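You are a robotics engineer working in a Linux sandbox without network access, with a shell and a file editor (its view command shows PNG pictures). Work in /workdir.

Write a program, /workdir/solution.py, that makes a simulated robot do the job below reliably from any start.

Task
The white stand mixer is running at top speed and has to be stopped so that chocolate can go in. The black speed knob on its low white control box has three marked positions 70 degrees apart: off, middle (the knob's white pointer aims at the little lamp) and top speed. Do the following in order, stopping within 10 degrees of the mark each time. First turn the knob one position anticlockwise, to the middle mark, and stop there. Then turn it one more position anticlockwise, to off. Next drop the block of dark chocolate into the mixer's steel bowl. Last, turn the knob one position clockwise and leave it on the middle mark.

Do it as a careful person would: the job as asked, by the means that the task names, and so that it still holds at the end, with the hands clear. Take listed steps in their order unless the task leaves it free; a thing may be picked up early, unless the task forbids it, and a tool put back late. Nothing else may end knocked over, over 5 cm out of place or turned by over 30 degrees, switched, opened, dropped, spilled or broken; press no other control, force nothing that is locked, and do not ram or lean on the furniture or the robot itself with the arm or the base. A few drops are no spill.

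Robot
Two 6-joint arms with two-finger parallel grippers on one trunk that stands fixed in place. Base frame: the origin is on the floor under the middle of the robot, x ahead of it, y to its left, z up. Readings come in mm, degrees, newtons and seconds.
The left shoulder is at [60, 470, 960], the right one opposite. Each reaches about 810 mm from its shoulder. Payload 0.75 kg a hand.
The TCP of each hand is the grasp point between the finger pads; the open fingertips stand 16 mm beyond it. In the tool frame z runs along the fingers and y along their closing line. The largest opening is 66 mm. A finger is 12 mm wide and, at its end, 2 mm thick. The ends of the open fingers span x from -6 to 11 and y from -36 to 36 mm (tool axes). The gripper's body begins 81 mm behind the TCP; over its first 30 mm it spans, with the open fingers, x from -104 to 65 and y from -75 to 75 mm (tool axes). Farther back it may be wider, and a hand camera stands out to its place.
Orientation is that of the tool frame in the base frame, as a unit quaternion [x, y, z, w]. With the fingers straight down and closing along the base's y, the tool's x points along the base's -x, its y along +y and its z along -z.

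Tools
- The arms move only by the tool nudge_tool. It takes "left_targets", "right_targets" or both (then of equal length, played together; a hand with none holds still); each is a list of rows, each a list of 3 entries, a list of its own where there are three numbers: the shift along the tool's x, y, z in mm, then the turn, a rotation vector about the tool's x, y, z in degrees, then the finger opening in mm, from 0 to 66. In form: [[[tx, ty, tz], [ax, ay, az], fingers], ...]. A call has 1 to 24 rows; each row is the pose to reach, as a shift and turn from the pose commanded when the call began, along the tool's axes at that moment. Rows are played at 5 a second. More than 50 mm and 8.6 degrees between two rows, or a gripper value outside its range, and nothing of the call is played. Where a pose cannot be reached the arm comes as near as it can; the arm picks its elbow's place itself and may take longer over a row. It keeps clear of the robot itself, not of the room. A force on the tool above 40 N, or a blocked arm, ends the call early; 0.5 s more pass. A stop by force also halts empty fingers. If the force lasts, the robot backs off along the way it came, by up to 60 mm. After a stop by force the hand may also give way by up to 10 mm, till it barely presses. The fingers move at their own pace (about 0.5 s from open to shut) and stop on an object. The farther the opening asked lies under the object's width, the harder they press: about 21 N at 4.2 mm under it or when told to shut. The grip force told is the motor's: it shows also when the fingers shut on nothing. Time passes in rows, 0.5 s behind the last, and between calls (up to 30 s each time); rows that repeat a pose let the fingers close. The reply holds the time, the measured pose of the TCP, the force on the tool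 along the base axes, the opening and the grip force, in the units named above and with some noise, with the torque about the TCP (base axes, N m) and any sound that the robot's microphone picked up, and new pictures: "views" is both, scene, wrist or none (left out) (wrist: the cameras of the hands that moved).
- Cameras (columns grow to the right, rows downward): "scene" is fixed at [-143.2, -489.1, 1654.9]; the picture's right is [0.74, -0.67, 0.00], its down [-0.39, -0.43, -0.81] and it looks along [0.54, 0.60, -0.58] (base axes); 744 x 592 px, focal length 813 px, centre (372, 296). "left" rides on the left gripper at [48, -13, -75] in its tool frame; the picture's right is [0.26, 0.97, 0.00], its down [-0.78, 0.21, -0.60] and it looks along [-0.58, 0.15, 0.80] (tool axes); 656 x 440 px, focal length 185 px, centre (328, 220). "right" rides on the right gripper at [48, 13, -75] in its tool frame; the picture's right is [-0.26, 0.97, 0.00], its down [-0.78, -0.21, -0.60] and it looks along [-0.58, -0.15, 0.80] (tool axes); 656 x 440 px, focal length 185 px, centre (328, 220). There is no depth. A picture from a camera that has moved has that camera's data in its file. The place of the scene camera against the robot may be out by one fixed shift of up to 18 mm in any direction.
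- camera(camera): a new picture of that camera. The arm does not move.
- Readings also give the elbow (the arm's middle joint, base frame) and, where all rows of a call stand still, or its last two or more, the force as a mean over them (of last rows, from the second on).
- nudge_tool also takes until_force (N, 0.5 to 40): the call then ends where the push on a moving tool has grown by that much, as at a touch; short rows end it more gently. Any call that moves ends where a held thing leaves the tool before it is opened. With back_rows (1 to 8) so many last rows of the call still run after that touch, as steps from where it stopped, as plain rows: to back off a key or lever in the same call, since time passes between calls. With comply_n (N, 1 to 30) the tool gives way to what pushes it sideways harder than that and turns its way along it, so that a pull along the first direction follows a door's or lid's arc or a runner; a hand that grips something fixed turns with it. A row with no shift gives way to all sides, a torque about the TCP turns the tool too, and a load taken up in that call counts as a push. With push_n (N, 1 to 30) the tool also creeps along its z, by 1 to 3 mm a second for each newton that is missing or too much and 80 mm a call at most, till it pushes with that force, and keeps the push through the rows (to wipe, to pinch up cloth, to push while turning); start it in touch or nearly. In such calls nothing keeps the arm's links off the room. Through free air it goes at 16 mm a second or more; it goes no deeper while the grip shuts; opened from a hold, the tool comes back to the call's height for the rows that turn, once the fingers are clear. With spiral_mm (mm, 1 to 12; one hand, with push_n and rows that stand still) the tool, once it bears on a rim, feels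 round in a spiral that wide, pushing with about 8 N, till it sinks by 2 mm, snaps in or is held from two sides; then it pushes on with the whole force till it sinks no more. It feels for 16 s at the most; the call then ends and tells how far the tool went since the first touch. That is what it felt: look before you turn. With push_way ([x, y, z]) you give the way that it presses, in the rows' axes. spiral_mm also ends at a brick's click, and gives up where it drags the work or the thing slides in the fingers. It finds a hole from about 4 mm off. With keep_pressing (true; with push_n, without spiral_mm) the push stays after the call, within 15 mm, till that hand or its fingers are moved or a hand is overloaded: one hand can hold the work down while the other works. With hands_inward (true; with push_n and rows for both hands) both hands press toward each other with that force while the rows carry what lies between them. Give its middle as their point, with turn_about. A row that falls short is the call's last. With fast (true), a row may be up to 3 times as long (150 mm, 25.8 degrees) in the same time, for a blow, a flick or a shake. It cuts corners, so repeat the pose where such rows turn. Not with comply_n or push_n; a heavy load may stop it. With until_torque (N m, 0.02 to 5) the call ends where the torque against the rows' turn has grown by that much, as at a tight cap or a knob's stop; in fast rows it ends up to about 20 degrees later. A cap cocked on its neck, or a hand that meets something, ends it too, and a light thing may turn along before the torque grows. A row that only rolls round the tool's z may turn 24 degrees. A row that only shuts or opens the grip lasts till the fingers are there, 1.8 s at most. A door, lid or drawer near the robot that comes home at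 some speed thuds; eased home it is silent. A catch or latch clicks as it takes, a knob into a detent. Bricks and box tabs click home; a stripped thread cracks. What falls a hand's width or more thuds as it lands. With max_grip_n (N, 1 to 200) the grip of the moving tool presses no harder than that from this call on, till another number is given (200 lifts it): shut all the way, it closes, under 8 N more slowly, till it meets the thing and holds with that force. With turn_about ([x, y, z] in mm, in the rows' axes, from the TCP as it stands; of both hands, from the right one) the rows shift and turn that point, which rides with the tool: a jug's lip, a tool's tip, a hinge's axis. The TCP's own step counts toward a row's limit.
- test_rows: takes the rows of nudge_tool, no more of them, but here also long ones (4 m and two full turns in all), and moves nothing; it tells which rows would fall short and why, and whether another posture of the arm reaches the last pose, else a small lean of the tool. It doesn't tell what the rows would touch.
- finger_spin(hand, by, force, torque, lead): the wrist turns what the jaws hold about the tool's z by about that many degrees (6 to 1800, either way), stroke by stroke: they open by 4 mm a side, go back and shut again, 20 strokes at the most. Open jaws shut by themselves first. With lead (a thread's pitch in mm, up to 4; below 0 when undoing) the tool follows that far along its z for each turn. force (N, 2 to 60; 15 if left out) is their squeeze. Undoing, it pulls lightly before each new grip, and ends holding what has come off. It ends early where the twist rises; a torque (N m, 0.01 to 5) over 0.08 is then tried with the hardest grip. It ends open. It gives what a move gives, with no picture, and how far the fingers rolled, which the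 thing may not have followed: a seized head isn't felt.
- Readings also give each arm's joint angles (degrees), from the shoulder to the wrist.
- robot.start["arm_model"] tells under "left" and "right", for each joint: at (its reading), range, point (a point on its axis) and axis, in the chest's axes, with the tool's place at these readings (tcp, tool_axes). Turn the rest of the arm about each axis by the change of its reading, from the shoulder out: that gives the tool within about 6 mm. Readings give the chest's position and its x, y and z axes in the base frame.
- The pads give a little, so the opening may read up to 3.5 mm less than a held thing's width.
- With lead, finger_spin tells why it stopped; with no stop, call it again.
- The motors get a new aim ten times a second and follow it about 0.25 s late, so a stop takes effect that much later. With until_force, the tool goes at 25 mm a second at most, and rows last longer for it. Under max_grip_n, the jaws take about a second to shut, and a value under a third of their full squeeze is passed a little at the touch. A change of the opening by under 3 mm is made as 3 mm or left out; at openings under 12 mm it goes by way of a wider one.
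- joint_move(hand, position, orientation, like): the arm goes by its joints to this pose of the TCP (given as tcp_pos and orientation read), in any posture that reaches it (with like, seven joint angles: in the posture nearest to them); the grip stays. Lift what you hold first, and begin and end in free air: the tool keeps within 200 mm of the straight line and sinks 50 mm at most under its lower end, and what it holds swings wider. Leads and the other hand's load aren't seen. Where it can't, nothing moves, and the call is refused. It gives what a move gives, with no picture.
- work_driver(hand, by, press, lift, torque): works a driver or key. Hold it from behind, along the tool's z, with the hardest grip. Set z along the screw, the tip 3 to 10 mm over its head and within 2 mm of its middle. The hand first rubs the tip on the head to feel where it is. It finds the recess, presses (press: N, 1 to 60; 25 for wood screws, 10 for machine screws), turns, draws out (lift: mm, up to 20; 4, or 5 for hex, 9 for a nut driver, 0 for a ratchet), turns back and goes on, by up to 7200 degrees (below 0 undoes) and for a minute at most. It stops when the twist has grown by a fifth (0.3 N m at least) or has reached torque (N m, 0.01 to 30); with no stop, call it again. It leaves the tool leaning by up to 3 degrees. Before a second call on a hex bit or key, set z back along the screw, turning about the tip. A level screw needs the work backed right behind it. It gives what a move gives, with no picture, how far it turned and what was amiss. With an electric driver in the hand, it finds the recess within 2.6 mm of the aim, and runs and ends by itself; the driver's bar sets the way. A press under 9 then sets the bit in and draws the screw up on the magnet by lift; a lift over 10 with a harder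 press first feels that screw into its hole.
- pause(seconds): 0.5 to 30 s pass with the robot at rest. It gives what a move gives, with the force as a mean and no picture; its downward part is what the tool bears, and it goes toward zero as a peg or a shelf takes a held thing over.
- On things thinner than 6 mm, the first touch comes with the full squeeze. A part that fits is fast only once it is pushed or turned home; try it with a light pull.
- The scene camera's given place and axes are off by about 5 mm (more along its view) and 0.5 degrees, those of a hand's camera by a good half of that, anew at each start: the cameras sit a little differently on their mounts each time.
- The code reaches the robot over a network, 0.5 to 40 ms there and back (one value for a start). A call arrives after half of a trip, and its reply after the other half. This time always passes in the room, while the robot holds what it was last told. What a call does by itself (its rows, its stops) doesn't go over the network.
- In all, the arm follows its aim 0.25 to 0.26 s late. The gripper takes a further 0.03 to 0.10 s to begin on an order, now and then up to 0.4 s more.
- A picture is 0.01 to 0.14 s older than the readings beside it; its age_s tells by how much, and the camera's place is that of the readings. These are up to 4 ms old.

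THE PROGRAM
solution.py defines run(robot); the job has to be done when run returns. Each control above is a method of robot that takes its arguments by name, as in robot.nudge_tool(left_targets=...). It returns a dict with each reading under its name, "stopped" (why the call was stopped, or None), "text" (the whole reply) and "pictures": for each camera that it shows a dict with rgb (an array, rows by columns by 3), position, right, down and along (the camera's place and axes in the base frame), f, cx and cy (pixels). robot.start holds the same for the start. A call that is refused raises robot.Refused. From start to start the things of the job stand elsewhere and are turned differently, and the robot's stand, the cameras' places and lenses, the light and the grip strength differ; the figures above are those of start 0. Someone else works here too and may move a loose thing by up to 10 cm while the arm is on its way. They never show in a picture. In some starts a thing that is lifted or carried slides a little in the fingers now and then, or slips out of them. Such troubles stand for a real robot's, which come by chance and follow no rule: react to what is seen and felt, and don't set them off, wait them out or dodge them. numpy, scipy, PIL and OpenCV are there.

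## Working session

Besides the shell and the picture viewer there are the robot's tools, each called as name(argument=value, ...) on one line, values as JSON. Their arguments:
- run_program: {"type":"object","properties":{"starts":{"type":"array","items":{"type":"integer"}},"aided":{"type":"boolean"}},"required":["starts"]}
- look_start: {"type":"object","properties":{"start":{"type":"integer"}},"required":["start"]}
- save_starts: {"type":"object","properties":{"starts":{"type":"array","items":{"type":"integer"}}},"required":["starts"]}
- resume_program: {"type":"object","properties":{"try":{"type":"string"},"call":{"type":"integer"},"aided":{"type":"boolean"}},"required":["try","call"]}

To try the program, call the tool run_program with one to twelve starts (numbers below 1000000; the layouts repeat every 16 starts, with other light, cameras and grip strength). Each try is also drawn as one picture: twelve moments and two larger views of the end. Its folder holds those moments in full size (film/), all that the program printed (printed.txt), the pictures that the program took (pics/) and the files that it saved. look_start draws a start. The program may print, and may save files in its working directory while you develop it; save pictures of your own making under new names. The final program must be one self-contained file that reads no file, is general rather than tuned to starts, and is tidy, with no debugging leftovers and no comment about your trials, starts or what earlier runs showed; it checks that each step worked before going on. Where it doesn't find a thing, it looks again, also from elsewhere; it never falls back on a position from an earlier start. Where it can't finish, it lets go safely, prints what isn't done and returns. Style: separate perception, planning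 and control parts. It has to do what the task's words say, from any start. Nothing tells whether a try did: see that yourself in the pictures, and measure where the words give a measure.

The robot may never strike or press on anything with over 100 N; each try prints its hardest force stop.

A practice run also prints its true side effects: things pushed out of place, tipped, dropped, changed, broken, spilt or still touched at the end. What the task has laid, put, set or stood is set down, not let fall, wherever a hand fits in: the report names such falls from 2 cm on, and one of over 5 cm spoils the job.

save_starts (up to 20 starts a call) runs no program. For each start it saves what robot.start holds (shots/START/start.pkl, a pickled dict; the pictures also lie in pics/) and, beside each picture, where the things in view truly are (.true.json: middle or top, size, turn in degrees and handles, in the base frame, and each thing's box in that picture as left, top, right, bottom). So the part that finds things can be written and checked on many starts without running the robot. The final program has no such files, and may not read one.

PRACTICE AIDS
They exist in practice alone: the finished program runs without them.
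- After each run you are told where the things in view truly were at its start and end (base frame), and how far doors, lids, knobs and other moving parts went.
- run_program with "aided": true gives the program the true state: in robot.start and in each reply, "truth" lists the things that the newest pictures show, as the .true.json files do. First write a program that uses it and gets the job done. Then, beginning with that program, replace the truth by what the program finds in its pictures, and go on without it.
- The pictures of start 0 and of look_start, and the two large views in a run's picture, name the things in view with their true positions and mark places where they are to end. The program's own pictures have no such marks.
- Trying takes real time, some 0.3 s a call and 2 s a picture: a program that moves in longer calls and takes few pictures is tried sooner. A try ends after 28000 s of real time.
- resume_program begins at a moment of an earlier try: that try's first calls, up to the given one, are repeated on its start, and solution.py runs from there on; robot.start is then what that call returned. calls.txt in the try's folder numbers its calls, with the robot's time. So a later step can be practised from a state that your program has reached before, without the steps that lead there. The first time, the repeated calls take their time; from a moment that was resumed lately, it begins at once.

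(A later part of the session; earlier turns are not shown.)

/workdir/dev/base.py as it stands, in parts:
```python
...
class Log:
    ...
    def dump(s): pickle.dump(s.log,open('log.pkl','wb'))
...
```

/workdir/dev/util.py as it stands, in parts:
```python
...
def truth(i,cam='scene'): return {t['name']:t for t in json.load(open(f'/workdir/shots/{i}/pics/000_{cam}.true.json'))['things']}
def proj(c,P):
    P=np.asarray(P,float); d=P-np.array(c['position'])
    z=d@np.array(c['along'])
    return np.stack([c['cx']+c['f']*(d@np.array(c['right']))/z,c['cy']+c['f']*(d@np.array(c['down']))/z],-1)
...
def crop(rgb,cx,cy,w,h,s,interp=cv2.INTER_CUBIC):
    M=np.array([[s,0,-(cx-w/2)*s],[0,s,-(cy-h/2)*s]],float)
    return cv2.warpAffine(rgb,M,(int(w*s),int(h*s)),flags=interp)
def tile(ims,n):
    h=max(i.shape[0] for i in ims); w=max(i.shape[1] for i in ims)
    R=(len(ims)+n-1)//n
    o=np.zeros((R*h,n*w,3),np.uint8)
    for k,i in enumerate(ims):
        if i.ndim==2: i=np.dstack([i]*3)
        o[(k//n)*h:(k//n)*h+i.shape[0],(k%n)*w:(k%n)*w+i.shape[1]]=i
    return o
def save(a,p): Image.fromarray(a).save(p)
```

```bash
cd /workdir/dev && cat t5.py; python3 -c "
import pickle,numpy as np
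L=pickle.load(open('../runs/004_start5/log.pkl','rb'))
for n,k,o in L: print(n,list(o.get('pictures',{}).keys()),o['right_tcp_pos'])
o=L[0][2]; print(o.keys()); print(o['arm_model']['right']); 
for t in o['truth']: print(t)
print({k:v for k,v in L[4][2]['pictures']['right'].items() if k!='rgb'})
print(L[4][2]['text'])
print(L[7][2]['truth'])
"
```

```text
from calib import *
cams=pickle.load(open('cams.pkl','rb'))
def rect(i,O,U,V,ur,vr,s=3):
    c=cams[i]
    u,v=np.meshgrid(np.arange(ur[0],ur[1],1/s),np.arange(vr[1],vr[0],-1/s))
    p=proj(c,np.array(O)+u[...,None]*U+v[...,None]*V)-0.5
    im=cv2.remap(c['rgb'],p[...,0].astype('f4'),p[...,1].astype('f4'),cv2.INTER_CUBIC)
    for a in range(int(np.ceil(ur[0]/20))*20,ur[1],20):
        x=int((a-ur[0])*s); im[:8,x]=(255,0,0); im[::6,x]=(255,0,0); cv2.putText(im,str(a),(x-10,20),0,.35,(255,255,0))
    for a in range(int(np.ceil(vr[0]/20))*20,vr[1],20):
        y=min(int((vr[1]-a)*s),im.shape[0]-1); im[y,::6]=(255,0,0); cv2.putText(im,str(a),(0,y),0,.35,(255,255,0))
    return im
ims=[]
for i in (1,10,5,0):
    K=np.array(truth(i)['cream mixer speed dial']['centre'])*[1,1,0]
    ims.append(rect(i,K+[0,100,0],np.array([1,0,0]),np.array([0,0,1]),(-50,90),(1110,1240)))
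for i in (10,2,8,11):
    b=truth(i)['cream mixer bowl']; a=np.radians(b['yaw']+180)
    ims.append(rect(i,np.r_[bowlc(b),0],np.array([np.cos(a),np.sin(a),0]),np.array([0,0,1]),(40,180),(910,1040)))
save(tile(ims,4),'a.png')
start ['scene', 'right', 'left'] [300.8, -469.7, 1158.0]
nudge_tool ['scene', 'right'] [300.8, -469.6, 1158.1]
nudge_tool ['right'] [300.9, -421.1, 1180.0]
nudge_tool ['right'] [389.9, -144.9, 1119.9]
nudge_tool ['scene', 'right'] [474.2, -110.8, 1113.3]
nudge_tool ['right'] [434.3, -92.7, 1055.6]
nudge_tool ['right'] [481.9, -61.7, 989.3]
nudge_tool ['right'] [507.0, -69.6, 981.4]
nudge_tool ['right'] [528.1, -74.4, 976.4]
nudge_tool [] [496.3, -84.2, 988.5]
nudge_tool ['right'] [507.0, -55.4, 961.7]
nudge_tool [] [489.6, -91.8, 1004.9]
nudge_tool ['scene', 'right'] [491.5, -36.7, 1077.9]
nudge_tool [] [413.2, -133.9, 1083.0]
nudge_tool ['right'] [467.1, -130.6, 1058.8]
nudge_tool ['right'] [465.9, -132.9, 949.0]
dict_keys(['stopped', 'text', 'time', 'left_tcp_pos', 'left_orientation', 'left_force', 'left_moment', 'left_grip_width', 'left_grip_force', 'left_joint angles', 'left_elbow', 'right_tcp_pos', 'right_orientation', 'right_force', 'right_moment', 'right_grip_width', 'right_grip_force', 'right_joint angles', 'right_elbow', 'chest position', 'chest axes', 'truth', 'pictures', 'arm_model'])
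{'at': [0.02, -19.2, 0.0, 90.78, 0.05, 108.88, -0.22], 'range': [[-175.0, 175.0], [-104.0, 70.0], [0.0, 0.0], [2.0, 178.0], [-175.0, 175.0], [-105.0, 126.0], [-175.0, 175.0]], 'point': [[60.0, -470.0, -48.1], [60.0, -470.0, 0.0], [60.0, -470.0, 0.0], [17.6, -470.0, 302.9], [207.4, -470.0, 366.1], [302.2, -469.9, 397.7], [301.4, -469.8, 292.9]], 'axis': [[0.0, 0.0, 1.0], [-0.0003, 1.0, 0.0], [0.0, 0.0, 0.0], [-0.0003, 1.0, 0.0], [0.9488, 0.0003, 0.3158], [-0.0006, 1.0, 0.0009], [-0.0082, 0.0009, -1.0]], 'slides': [False, False, False, False, False, False, False], 'tcp': [300.7, -469.8, 197.9], 'tool_axes': [[-1.0, -0.0037, 0.0074], [-0.0037, 1.0, 0.0009], [-0.0074, 0.0009, -1.0]]}
{'name': 'cream mixer speed dial', 'centre': [520.0, -25.0, 928.0], 'handles': [[520.0, -25.0, 932.0]], 'moves': 'turns', 'axis': [0.0, 0.0, -1.0], 'pivot': [520.0, -25.0, 910.0], 'now': 140.0, 'shut_open': [0.0, 140.0]}
{'name': 'chocolate block', 'centre': [468.0, -131.0, 868.0], 'size': [60.0, 44.0, 17.0], 'yaw': 17.0, 'tilt': 0, 'foot_top_z': [860.0, 877.0]}
{'name': 'cream mixer bowl', 'centre': [506.0, 115.0, 958.0], 'size': [254.0, 208.0, 135.0], 'yaw': 29.0, 'tilt': 0, 'foot_top_z': [890.0, 1025.0], 'handles': [[403.0, 57.0, 978.0]]}
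{'name': 'lid', 'centre': [485.0, -210.0, 991.0], 'size': [27.0, 27.0, 11.0], 'yaw': -90.0, 'tilt': 0, 'foot_top_z': [985.0, 996.0]}
{'name': 'single cream carton', 'centre': [485.0, -210.0, 926.0], 'size': [57.0, 57.0, 133.0], 'yaw': -90.0, 'tilt': 0, 'foot_top_z': [860.0, 993.0]}
{'name': 'cream mixer whisk', 'centre': [515.0, 130.0, 962.0], 'moves': 'turns', 'axis': [0.0, 0.0, 1.0], 'pivot': [515.0, 130.0, 1110.0], 'now': 9889.7, 'shut_open': [0.0, 360.0]}
{'position': array([ 431.7, -175.2, 1156.7]), 'right': array([-0.7782,  0.6152,  0.126 ]), 'down': array([0.3639, 0.2782, 0.8889]), 'along': array([ 0.5119,  0.7376, -0.4403]), 'f': 185.4, 'cx': 328.0, 'cy': 220.0, 'age_s': 0.025}
time: 8.3
left_tcp_pos: [300.2, 470.4, 1158.4]
left_orientation: [-0.001, 1.0, -0.001, -0.004]
left_force: [-0.6, -1.0, -1.5]
left_moment: [0.05, -0.15, 0.02]
left_grip_width: 66.0
left_grip_force: 0.1
left_joint angles: [-0.1, -19.3, 0.0, 90.8, 0.1, 108.9, 0.0]
left_elbow: [16.9, 470.0, 1262.8]
right_tcp_pos: [474.2, -110.8, 1113.3]
right_orientation: [-0.52, 0.82, 0.132, 0.201]
right_force: [23.0, 16.6, 12.9]
right_moment: [-0.33, 0.21, 0.0]
right_grip_width: 66.0
right_grip_force: 0.1
right_joint angles: [36.2, 23.9, 0.0, 50.7, 13.4, 81.0, -27.9]
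right_elbow: [202.1, -366.1, 1210.1]
right joints allow a turn about the tool's z of: [200.0, -140.0]
chest position: [-0.0, 0.1, 960.1]
chest axes: [[1.0, 0.0, 0.0], [0.0, 1.0, 0.0], [0.0, 0.0, 1.0]]
[{'name': 'cream mixer speed dial', 'centre': [520.0, -25.0, 928.0], 'handles': [[520.0, -25.0, 932.0]], 'moves': 'turns', 'axis': [0.0, 0.0, -1.0], 'pivot': [520.0, -25.0, 910.0], 'now': 140.0, 'shut_open': [0.0, 140.0]}, {'name': 'chocolate block', 'centre': [468.0, -131.0, 868.0], 'size': [60.0, 44.0, 17.0], 'yaw': 17.0, 'tilt': 0, 'foot_top_z': [860.0, 877.0]}, {'name': 'cream mixer bowl', 'centre': [506.0, 115.0, 958.0], 'size': [254.0, 208.0, 135.0], 'yaw': 29.0, 'tilt': 0, 'foot_top_z': [890.0, 1025.0], 'handles': [[403.0, 57.0, 978.0]]}, {'name': 'lid', 'centre': [485.0, -210.0, 991.0], 'size': [27.0, 27.0, 11.0], 'yaw': -90.0, 'tilt': 0, 'foot_top_z': [985.0, 996.0]}, {'name': 'single cream carton', 'centre': [485.0, -210.0, 926.0], 'size': [57.0, 57.0, 133.0], 'yaw': -90.0, 'tilt': 0, 'foot_top_z': [860.0, 993.0]}, {'name': 'cream mixer whisk', 'centre': [515.0, 130.0, 962.0], 'moves': 'turns', 'axis': [0.0, 0.0, 1.0], 'pivot': [515.0, 130.0, 1110.0], 'now': 27903.5, 'shut_open': [0.0, 360.0]}, {'name': 'cream dish', 'centre': [725.0, -190.0, 891.0], 'size': [140.0, 136.0, 61.0], 'yaw': -90.0, 'tilt': 0, 'foot_top_z': [860.0, 921.0]}, {'name': 'cream mixer head', 'centre': [601.0, 130.0, 1169.0], 'handles': [[399.0, 130.0, 1185.0]], 'moves': 'turns', 'axis': [0.0, 1.0, 0.0], 'pivot': [700.0, 130.0, 1060.0], 'now': -0.0, 'shut_open': [0.0, 58.0]}]
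```

View /workdir/dev/a.png

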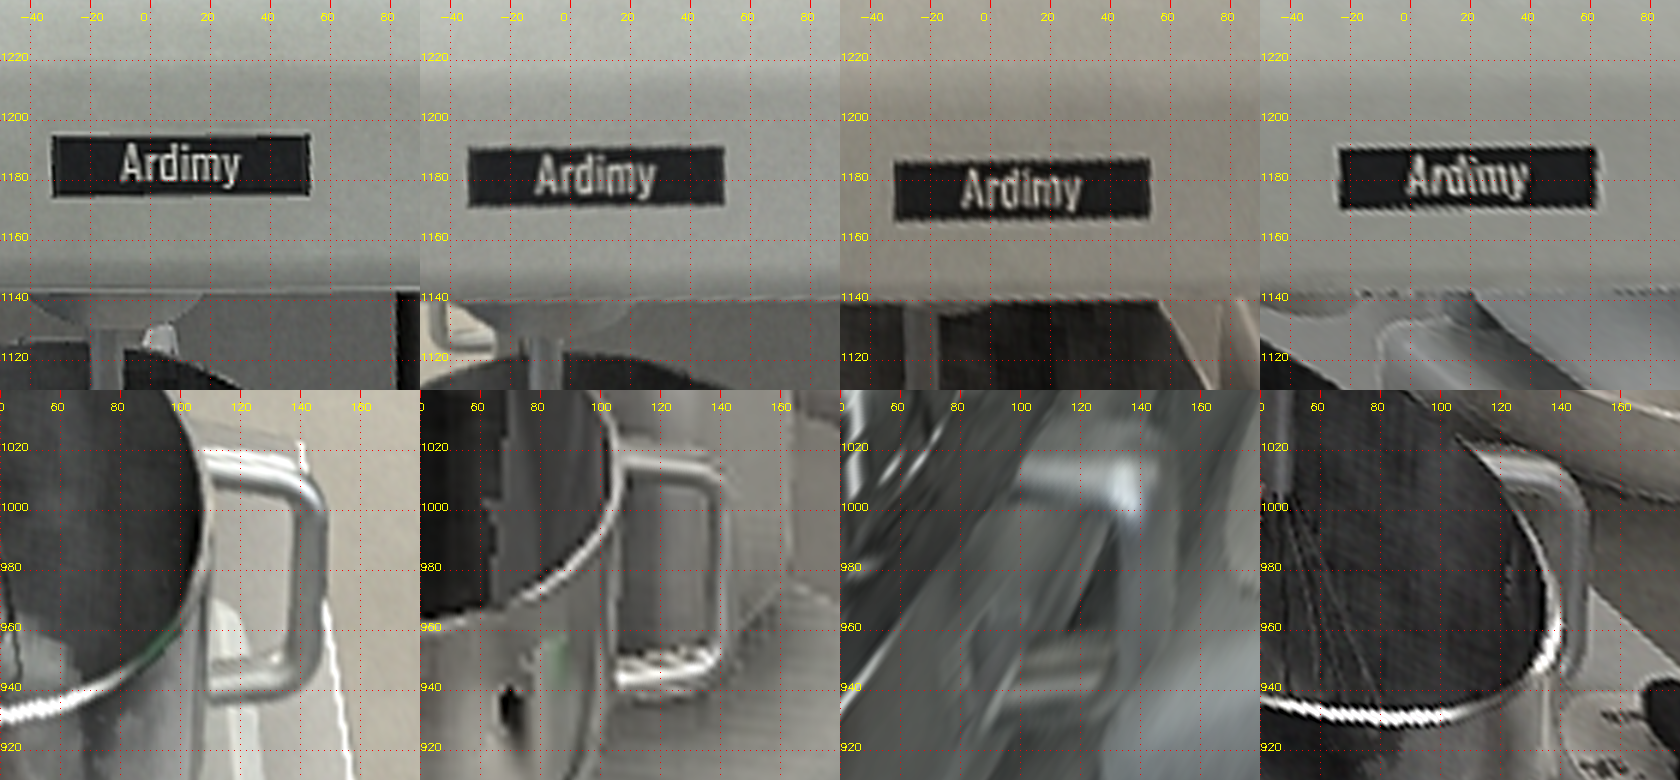

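```bash
cd /workdir/dev && cat >> util.py <<'E'
RUNS=[1,2,4,5,7,8,10,11,12,13,14,15]
def log(run,i): return pickle.load(open(f'/workdir/runs/{run:03d}_start{i}/log.pkl','rb'))
def wrist(i,run=4):
    return [(o['pictures']['right'],o) for n,k,o in log(run,i)[1:] if 'right' in o.get('pictures',{})]
E
python3 -c "
from util import *
W=wrist(8)
save(tile([w[0]['rgb'][::-1,::-1] for w in W[1:10]],3),'a.png')
"
```

```text
(no output)
```

View /workdir/dev/a.png

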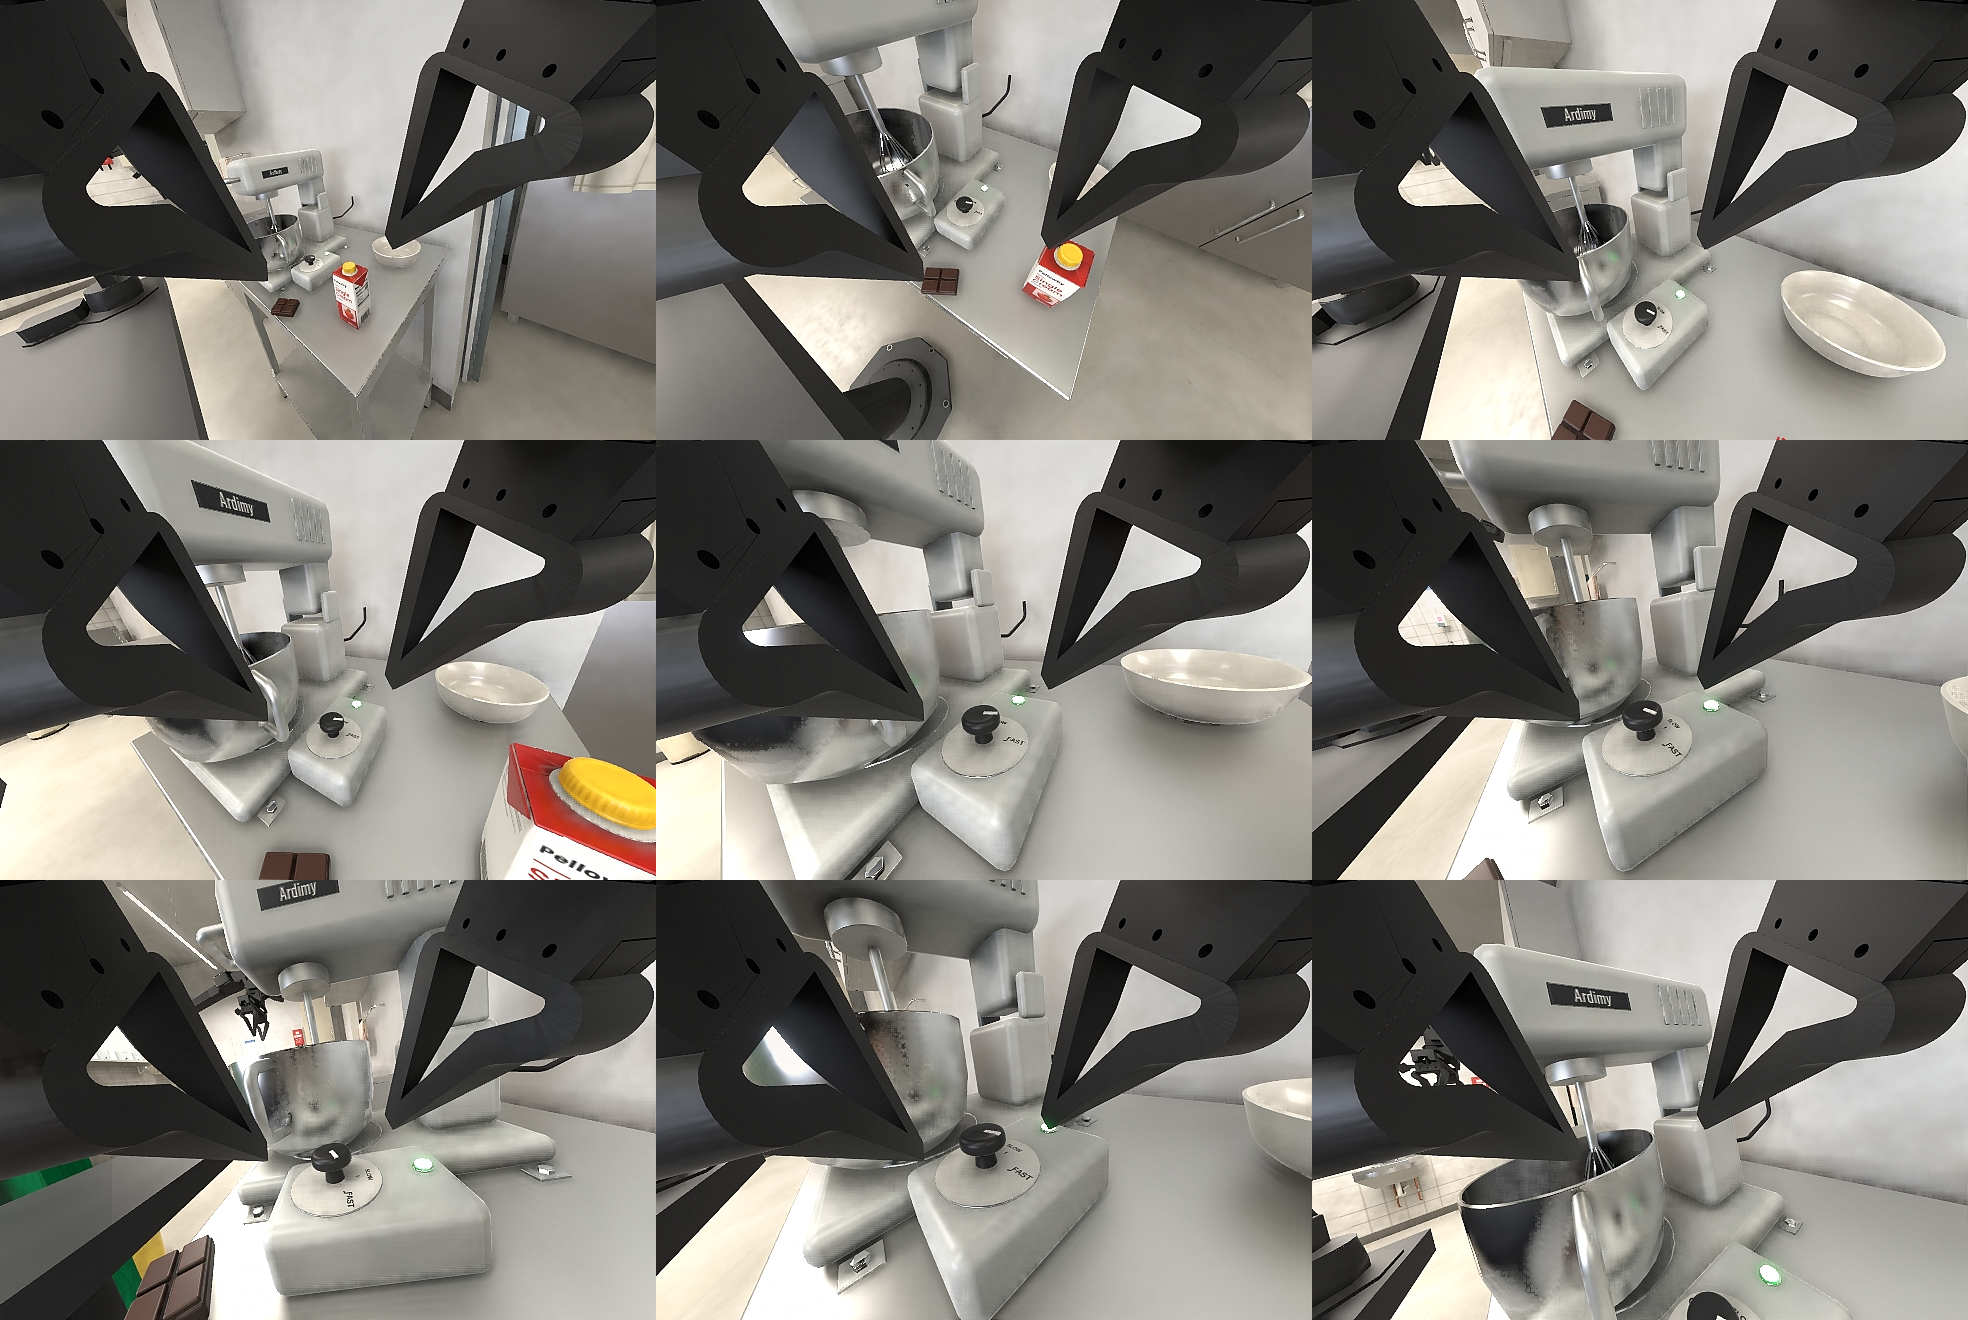

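```bash
cd /workdir/dev && python3 -c "
from util import *
from scipy.spatial.transform import Rotation as Rot
ims=[]
for i in RUNS:
    W=wrist(i); K=np.array(truth(i)['cream mixer speed dial']['centre'])*[1,1,0]
    c,o=W[8]; im=c['rgb'].copy()
    s=3; cx,cy=330,170; w,h=220,150
    z=crop(im,cx,cy,w,h,s)
    R=Rot.from_quat(o['right_orientation']).as_matrix(); p=np.array(o['right_tcp_pos'])
    def pt(P,col):
        u=(proj(c,P)-.5-[cx-w/2,cy-h/2])*s
        for q in np.atleast_2d(u): cv2.circle(z,tuple(int(a) for a in q),2,col,-1)
    a=np.linspace(0,6.28,24)
    pt(K+np.c_[15.5*np.cos(a),15.5*np.sin(a),932+0*a],(255,0,0)); pt(K+np.c_[37*np.cos(a),37*np.sin(a),910+0*a],(0,0,255)); pt(K+[70,0,911],(255,0,255))
    pt(p+np.array([[x,y,16] for x in(-6,6) for y in(-33,33)])@R.T,(255,255,0))
    z=np.ascontiguousarray(z[::-1,::-1]); cv2.putText(z,str(i),(5,25),0,.8,(255,0,0),2)
    ims.append(z)
save(tile(ims,3),'a.png')
"
```

```text
(no output)
```

View /workdir/dev/a.png

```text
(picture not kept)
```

```bash
cd /workdir/dev && python3 -c "
from util import *
from scipy.spatial.transform import Rotation as Rot
ims=[]
for i in (8,4,10,15):
    c,o=wrist(i)[1]; im=c['rgb'].copy()
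    R=Rot.from_quat(o['right_orientation']).as_matrix(); p=np.array(o['right_tcp_pos'])
    print(i,((c['position']-p)@R).round(1),(c['along']@R).round(3),(c['right']@R).round(3),c['f'],o['right_grip_width'])
    g=(255*(im/255.)**0.6).astype('u1')
    ims.append(cv2.resize(g,None,fx=1.5,fy=1.5))
save(tile(ims,2),'a.png')
"
```

```text
8 [ 49.5  12.7 -75.8] [-0.578 -0.154  0.801] [-0.256  0.967  0.001] 185.4 65.9
4 [ 48.6  13.6 -75.2] [-0.577 -0.151  0.803] [-0.255  0.967 -0.002] 185.4 66.1
10 [ 48.   11.5 -74.8] [-0.576 -0.152  0.803] [-0.256  0.967  0.   ] 185.4 66.0
15 [ 49.5  12.4 -75.7] [-0.577 -0.152  0.802] [-0.256  0.967 -0.001] 185.4 66.0
```

View /workdir/dev/a.png

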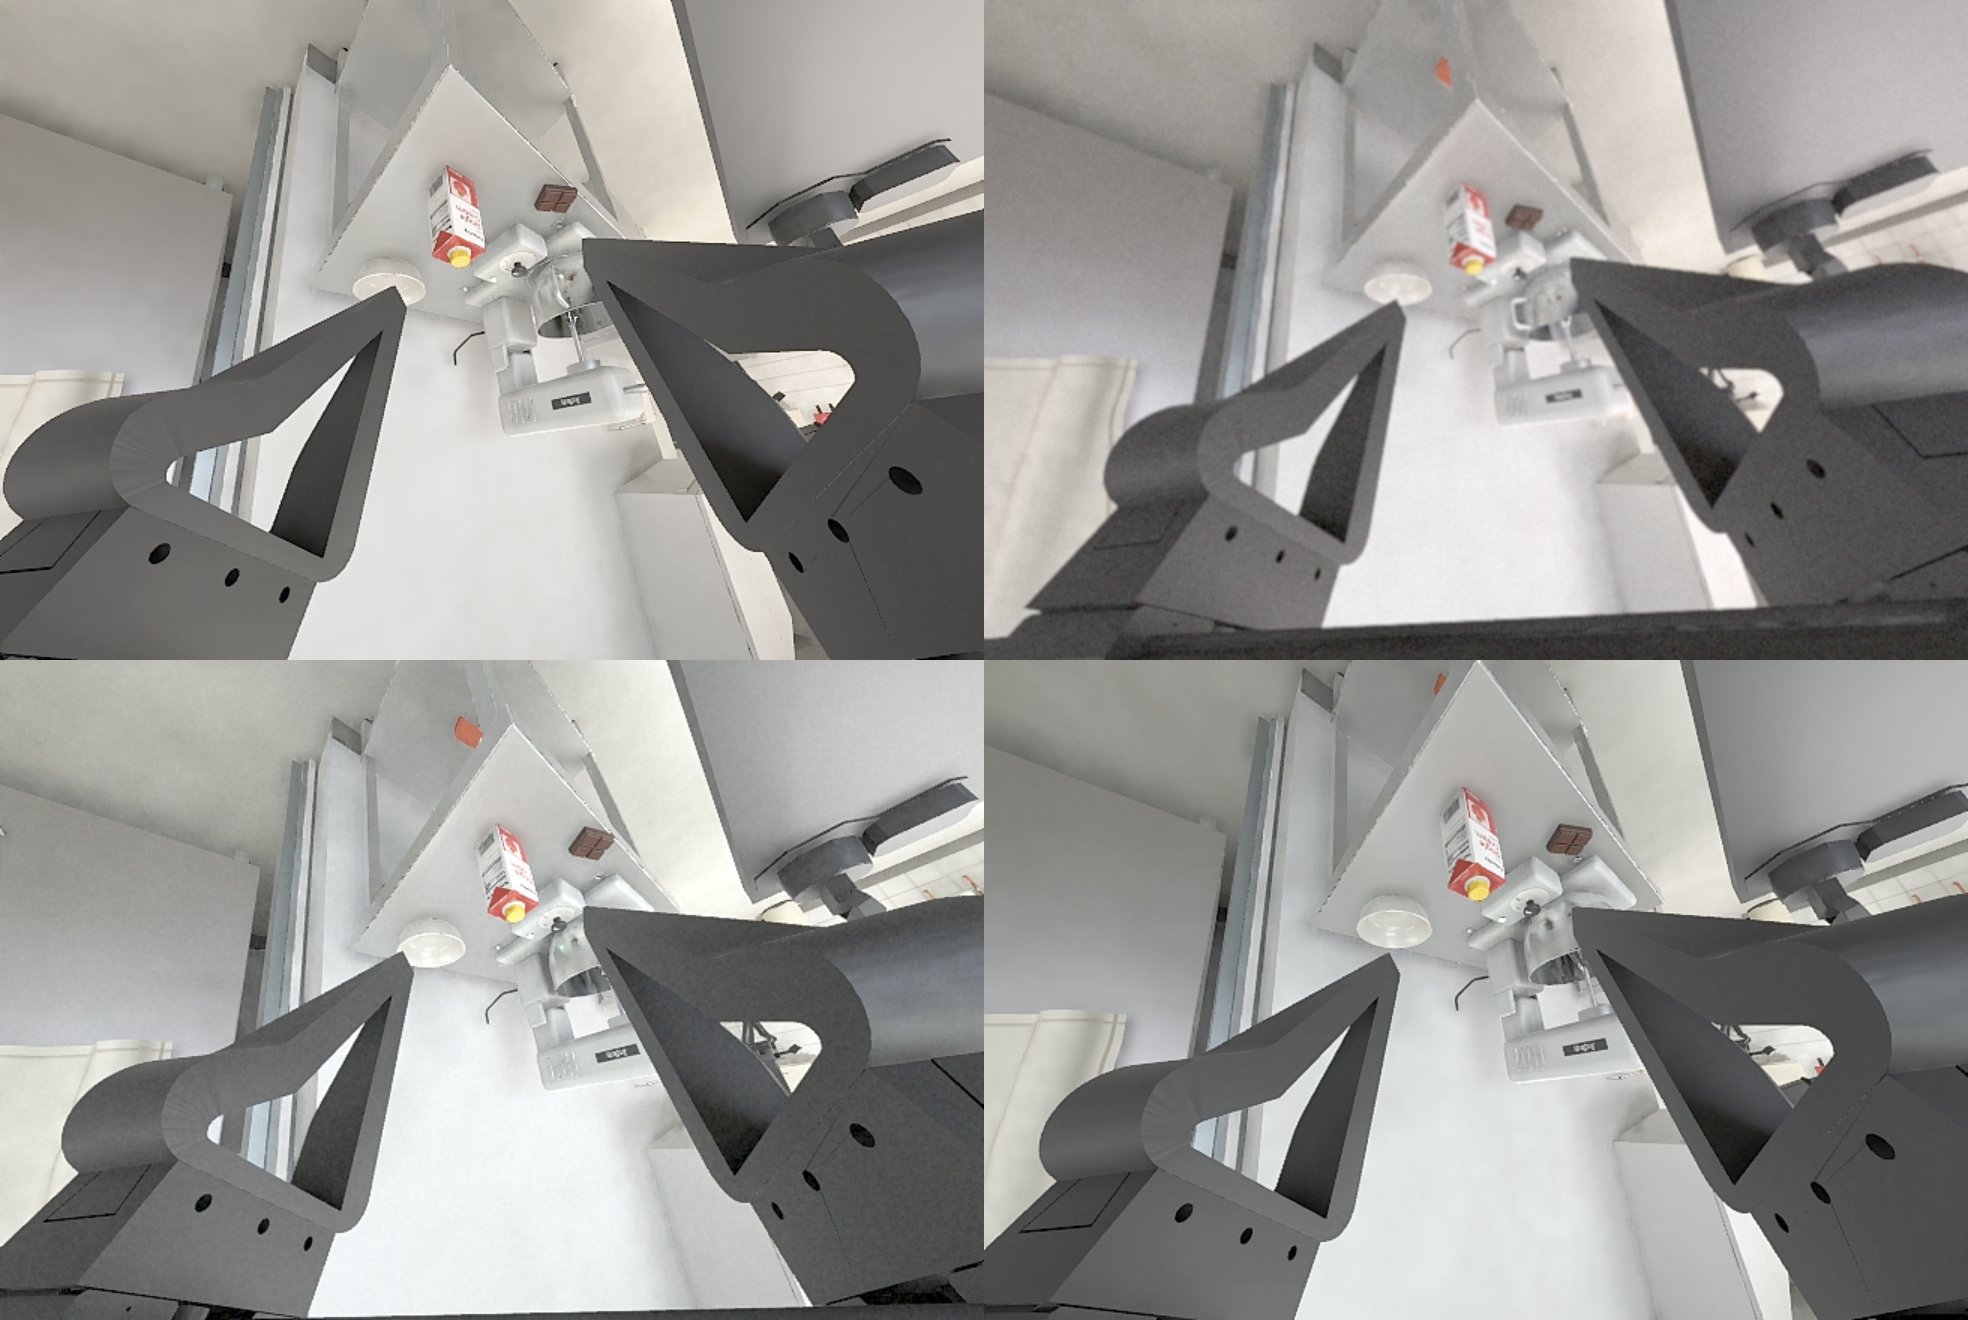

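```bash
cd /workdir/dev && cat > eng.py <<'E'
import cv2
import numpy as np
from scipy.spatial.transform import Rotation

UP = np.array([0.0, 0.0, 1.0])

def turn(vector):
    return Rotation.from_rotvec(vector, degrees=True).as_matrix()

class Pose:
    def __init__(self, p=(0, 0, 0), R=None):
        self.p = np.array(p, float)
        self.R = np.eye(3) if R is None else np.array(R, float)
    def __call__(self, points):
        return np.asarray(points, float) @ self.R.T + self.p
    def __matmul__(self, other):
        return Pose(self(other.p), self.R @ other.R)
    def local(self, points):
        return (np.asarray(points, float) - self.p) @ self.R
    def inverse(self):
        return Pose(-self.p @ self.R, self.R.T)

def ring(radius, z, centre=(0, 0), count=48):
    a = np.linspace(0, 2 * np.pi, count, endpoint=False)
    return np.column_stack([centre[0] + radius * np.cos(a), centre[1] + radius * np.sin(a), np.full(count, float(z))])

def corners(xs, ys, zs):
    return np.array([(x, y, z) for x in xs for y in ys for z in zs], float)

def sample(image, uv):
    uv = np.asarray(uv, np.float32)
    flat = uv.reshape(-1, uv.shape[-2], 2)
    out = cv2.remap(image, flat[..., 0], flat[..., 1], cv2.INTER_LINEAR, borderMode=cv2.BORDER_CONSTANT)
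    return out.reshape(uv.shape[:-1] + image.shape[2:])

class View:
    def __init__(self, picture):
        self.rgb = cv2.GaussianBlur(np.asarray(picture["rgb"], np.float32), (0, 0), 0.6)
        self.grey = self.rgb.mean(2)
        self.pose = Pose(picture["position"], np.column_stack([picture[k] for k in ("right", "down", "along")]))
        self.focal = picture["f"]
        self.centre = np.array([picture["cx"], picture["cy"]]) - 0.5
        self.free = np.ones(self.grey.shape, np.float32)
    def pixels(self, seen):
        return self.centre + self.focal * seen[..., :2] / np.maximum(seen[..., 2:], 1.0)
    def project(self, points):
        return self.pixels(self.pose.local(points))
    def rays(self, uv):
        uv = np.asarray(uv, float)
        return np.concatenate([(uv - self.centre) / self.focal, np.ones(uv.shape[:-1] + (1,))], -1) @ self.pose.R.T
    def on_level(self, uv, z):
        rays = self.rays(uv)
        return self.pose.p + rays * (z - self.pose.p[2]) / rays[..., 2:]

def outline(view, seen, count):
    """Weights (count x n) that place points along the silhouette of a convex body, and normals."""
    uv = view.pixels(seen)
    order = cv2.convexHull((uv*16).astype(np.float32), returnPoints=False).ravel()
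    a, b = order, np.roll(order, -1)
    edge = uv[b] - uv[a]
    length = np.linalg.norm(edge, axis=1) + 1e-9
    ends = np.cumsum(length)
    at = (np.arange(count) + 0.5) / count * ends[-1]
    k = np.searchsorted(ends, at)
    t = 1 - (ends[k] - at) / length[k]
    normals = np.column_stack([edge[k, 1], -edge[k, 0]]) / length[k, None]
    return a[k], b[k], t[:, None], normals

def find_edges(view, image, uv, normals, sign, reach, least):
    steps = np.arange(-reach - 1, reach + 1.01, 0.5)
    line = uv[:, None] + steps[:, None] * normals[:, None]
    profile = sample(image, line)
    free = sample(view.free, line) > 0.99
    slope = profile[:, 2:] - profile[:, :-2]
    slope = (slope * sign if sign else np.abs(slope)) * (free[:, 2:] & free[:, :-2])
    steps = steps[1:-1]
    peak = (slope[:, 1:-1] >= slope[:, :-2]) & (slope[:, 1:-1] > slope[:, 2:])
    k = 1 + np.argmax(slope[:, 1:-1] * peak * np.exp(-0.5 * (steps[1:-1] / reach) ** 2), 1)
    rows = np.arange(len(uv))
    low, mid, high = (slope[rows, k + j] for j in (-1, 0, 1))
    offset = steps[k] + 0.25 * np.clip((high - low) / np.maximum(2 * mid - low - high, 1e-6), -1, 1)
    return offset, (mid > least) & peak[rows, k - 1], free[:, len(steps) // 2 + 1]
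E
cat > fing.py <<'E'
from eng import *
import util as U, pickle
from scipy.optimize import least_squares
def tool(o,h='right'): return Pose(o[h+'_tcp_pos'],Rotation.from_quat(o[h+'_orientation']).as_matrix())
D=[]
for i in U.RUNS:
    W=U.wrist(i); c,o=W[1]
    pic=dict(c); pic['rgb']=np.max([w[0]['rgb'] for w in W[:4]],0)
    v=View(pic); v.pose=tool(o).inverse()@v.pose; D.append((i,v))
# geometry: tip x0,x1,yin,yout ; back(z=-14) x0,x1,yin,yout
g0=np.array([-6,6,33,35,-11,18,33,43.]); gs=np.array([.3,.3,.2,1,6,6,1,6.])
def body(g,s): return np.vstack([corners(g[0:2],g[2:4]*s,[16]),corners(g[4:6],g[6:8]*s,[-14])])
def cam(v,x): return Pose(v.pose.p+x[:3],turn(x[3:])@v.pose.R)
X=np.zeros((len(D),6)); g=g0.copy()
for reach in (14,10,7,5,3,3,2,2):
    M=[]
    for k,(i,v) in enumerate(D):
        for s in(-1,1):
            B=body(g,s); seen=cam(v,X[k]).local(B); a,b,t,n=outline(v,seen,70)
            P=B[a]*(1-t)+B[b]*t; uv=v.pixels(cam(v,X[k]).local(P))
            off,ok,_=find_edges(v,v.grey,uv,n,1,reach,10); ok&=P[:,2]>-13
            M.append((k,s,a[ok],b[ok],t[ok],n[ok],(uv+off[:,None]*n)[ok]))
    def res(p):
        g=p[:8]; X=p[8:].reshape(-1,6); r=[]
        for k,s,a,b,t,n,q in M:
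            B=body(g,s); v=D[k][1]
            r.append(((v.pixels(cam(v,X[k]).local(B[a]*(1-t)+B[b]*t))-q)*n).sum(1))
        r=np.concatenate(r); c=reach/4; r=np.sign(r)*c*np.sqrt(np.log1p((r/c)**2))
        return np.r_[r/.7,(g-g0)/gs,(X/[3,3,3,.3,.3,.3]).ravel()]
    s=least_squares(res,np.r_[g,X.ravel()],max_nfev=8); g=s.x[:8]; X=s.x[8:].reshape(-1,6)
    print(reach,g.round(2),np.sqrt((s.fun**2).mean()).round(2),len(s.fun))
print(np.c_[U.RUNS,X].round(1)); print(X.mean(0).round(2),X.std(0).round(2))
pickle.dump({i:cam(v,X[k]) for k,(i,v) in enumerate(D)},open('mounts.pkl','wb'))
ims=[]
for k,(i,v) in enumerate(D):
    z=U.crop(v.rgb.astype('u1'),335,205,260,120,2.4)
    for s_ in(-1,1):
        B=body(g,s_); a,b,t,n=outline(v,cam(v,X[k]).local(B),50)
        for q in v.pixels(cam(v,X[k]).local(B[a]*(1-t)+B[b]*t)): cv2.circle(z,tuple(((q-[205,145])*2.4).round().astype(int)),1,(255,0,0),-1)
    ims.append(z)
U.save(U.tile(ims,3),'a.png')
E
python3 fing.py
```

```text
14 [ -5.     5.41  33.27  35.89 -14.22  11.52  35.41  55.76] 1.22 1025
10 [ -4.87   5.27  33.18  34.44 -14.56  12.26  35.71  41.24] 0.36 1072
7 [ -4.85   5.25  33.19  34.62 -14.28  11.93  35.55  45.04] 0.34 1117
5 [ -4.85   5.25  33.19  34.63 -14.12  11.71  35.48  46.46] 0.34 1102
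3 [ -4.85   5.26  33.19  34.65 -14.12  11.7   35.48  46.51] 0.34 1103
3 [ -4.85   5.26  33.19  34.65 -14.13  11.7   35.49  46.52] 0.34 1103
2 [ -4.86   5.26  33.19  34.64 -14.14  11.68  35.49  46.58] 0.33 1103
2 [ -4.87   5.27  33.19  34.59 -14.09  11.71  35.46  46.5 ] 0.33 1103
[[ 1.  -5.  -0.9 -3.1  0.1 -0.2 -0.1]
 [ 2.  -2.4 -1.   2.3 -0.2 -0.1  0.4]
 [ 4.   1.8 -2.8 -2.7  0.   0.   0. ]
 [ 5.  -4.6 -0.3  0.9 -0.1  0.   0.2]
 [ 7.  -1.9 -2.4  0.5 -0.1 -0.   0.2]
 [ 8.  -7.4  0.   1.5 -0.1 -0.1 -0.1]
 [10.  -2.1  0.6 -1.7  0.  -0.1 -0.1]
 [11.  -0.6  4.  -0.5 -0.1  0.   0. ]
 [12.  -2.2  0.5  0.  -0.1  0.   0.1]
 [13.  -3.   0.4  0.1 -0.  -0.1  0.1]
 [14.  -6.6  0.  -3.5 -0.2 -0.2 -0.1]
 [15.  -3.8 -1.5  0.3  0.   0.1  0.1]]
[-3.17 -0.29 -0.49 -0.06 -0.06  0.06] [2.43 1.67 1.79 0.09 0.1  0.14]
```

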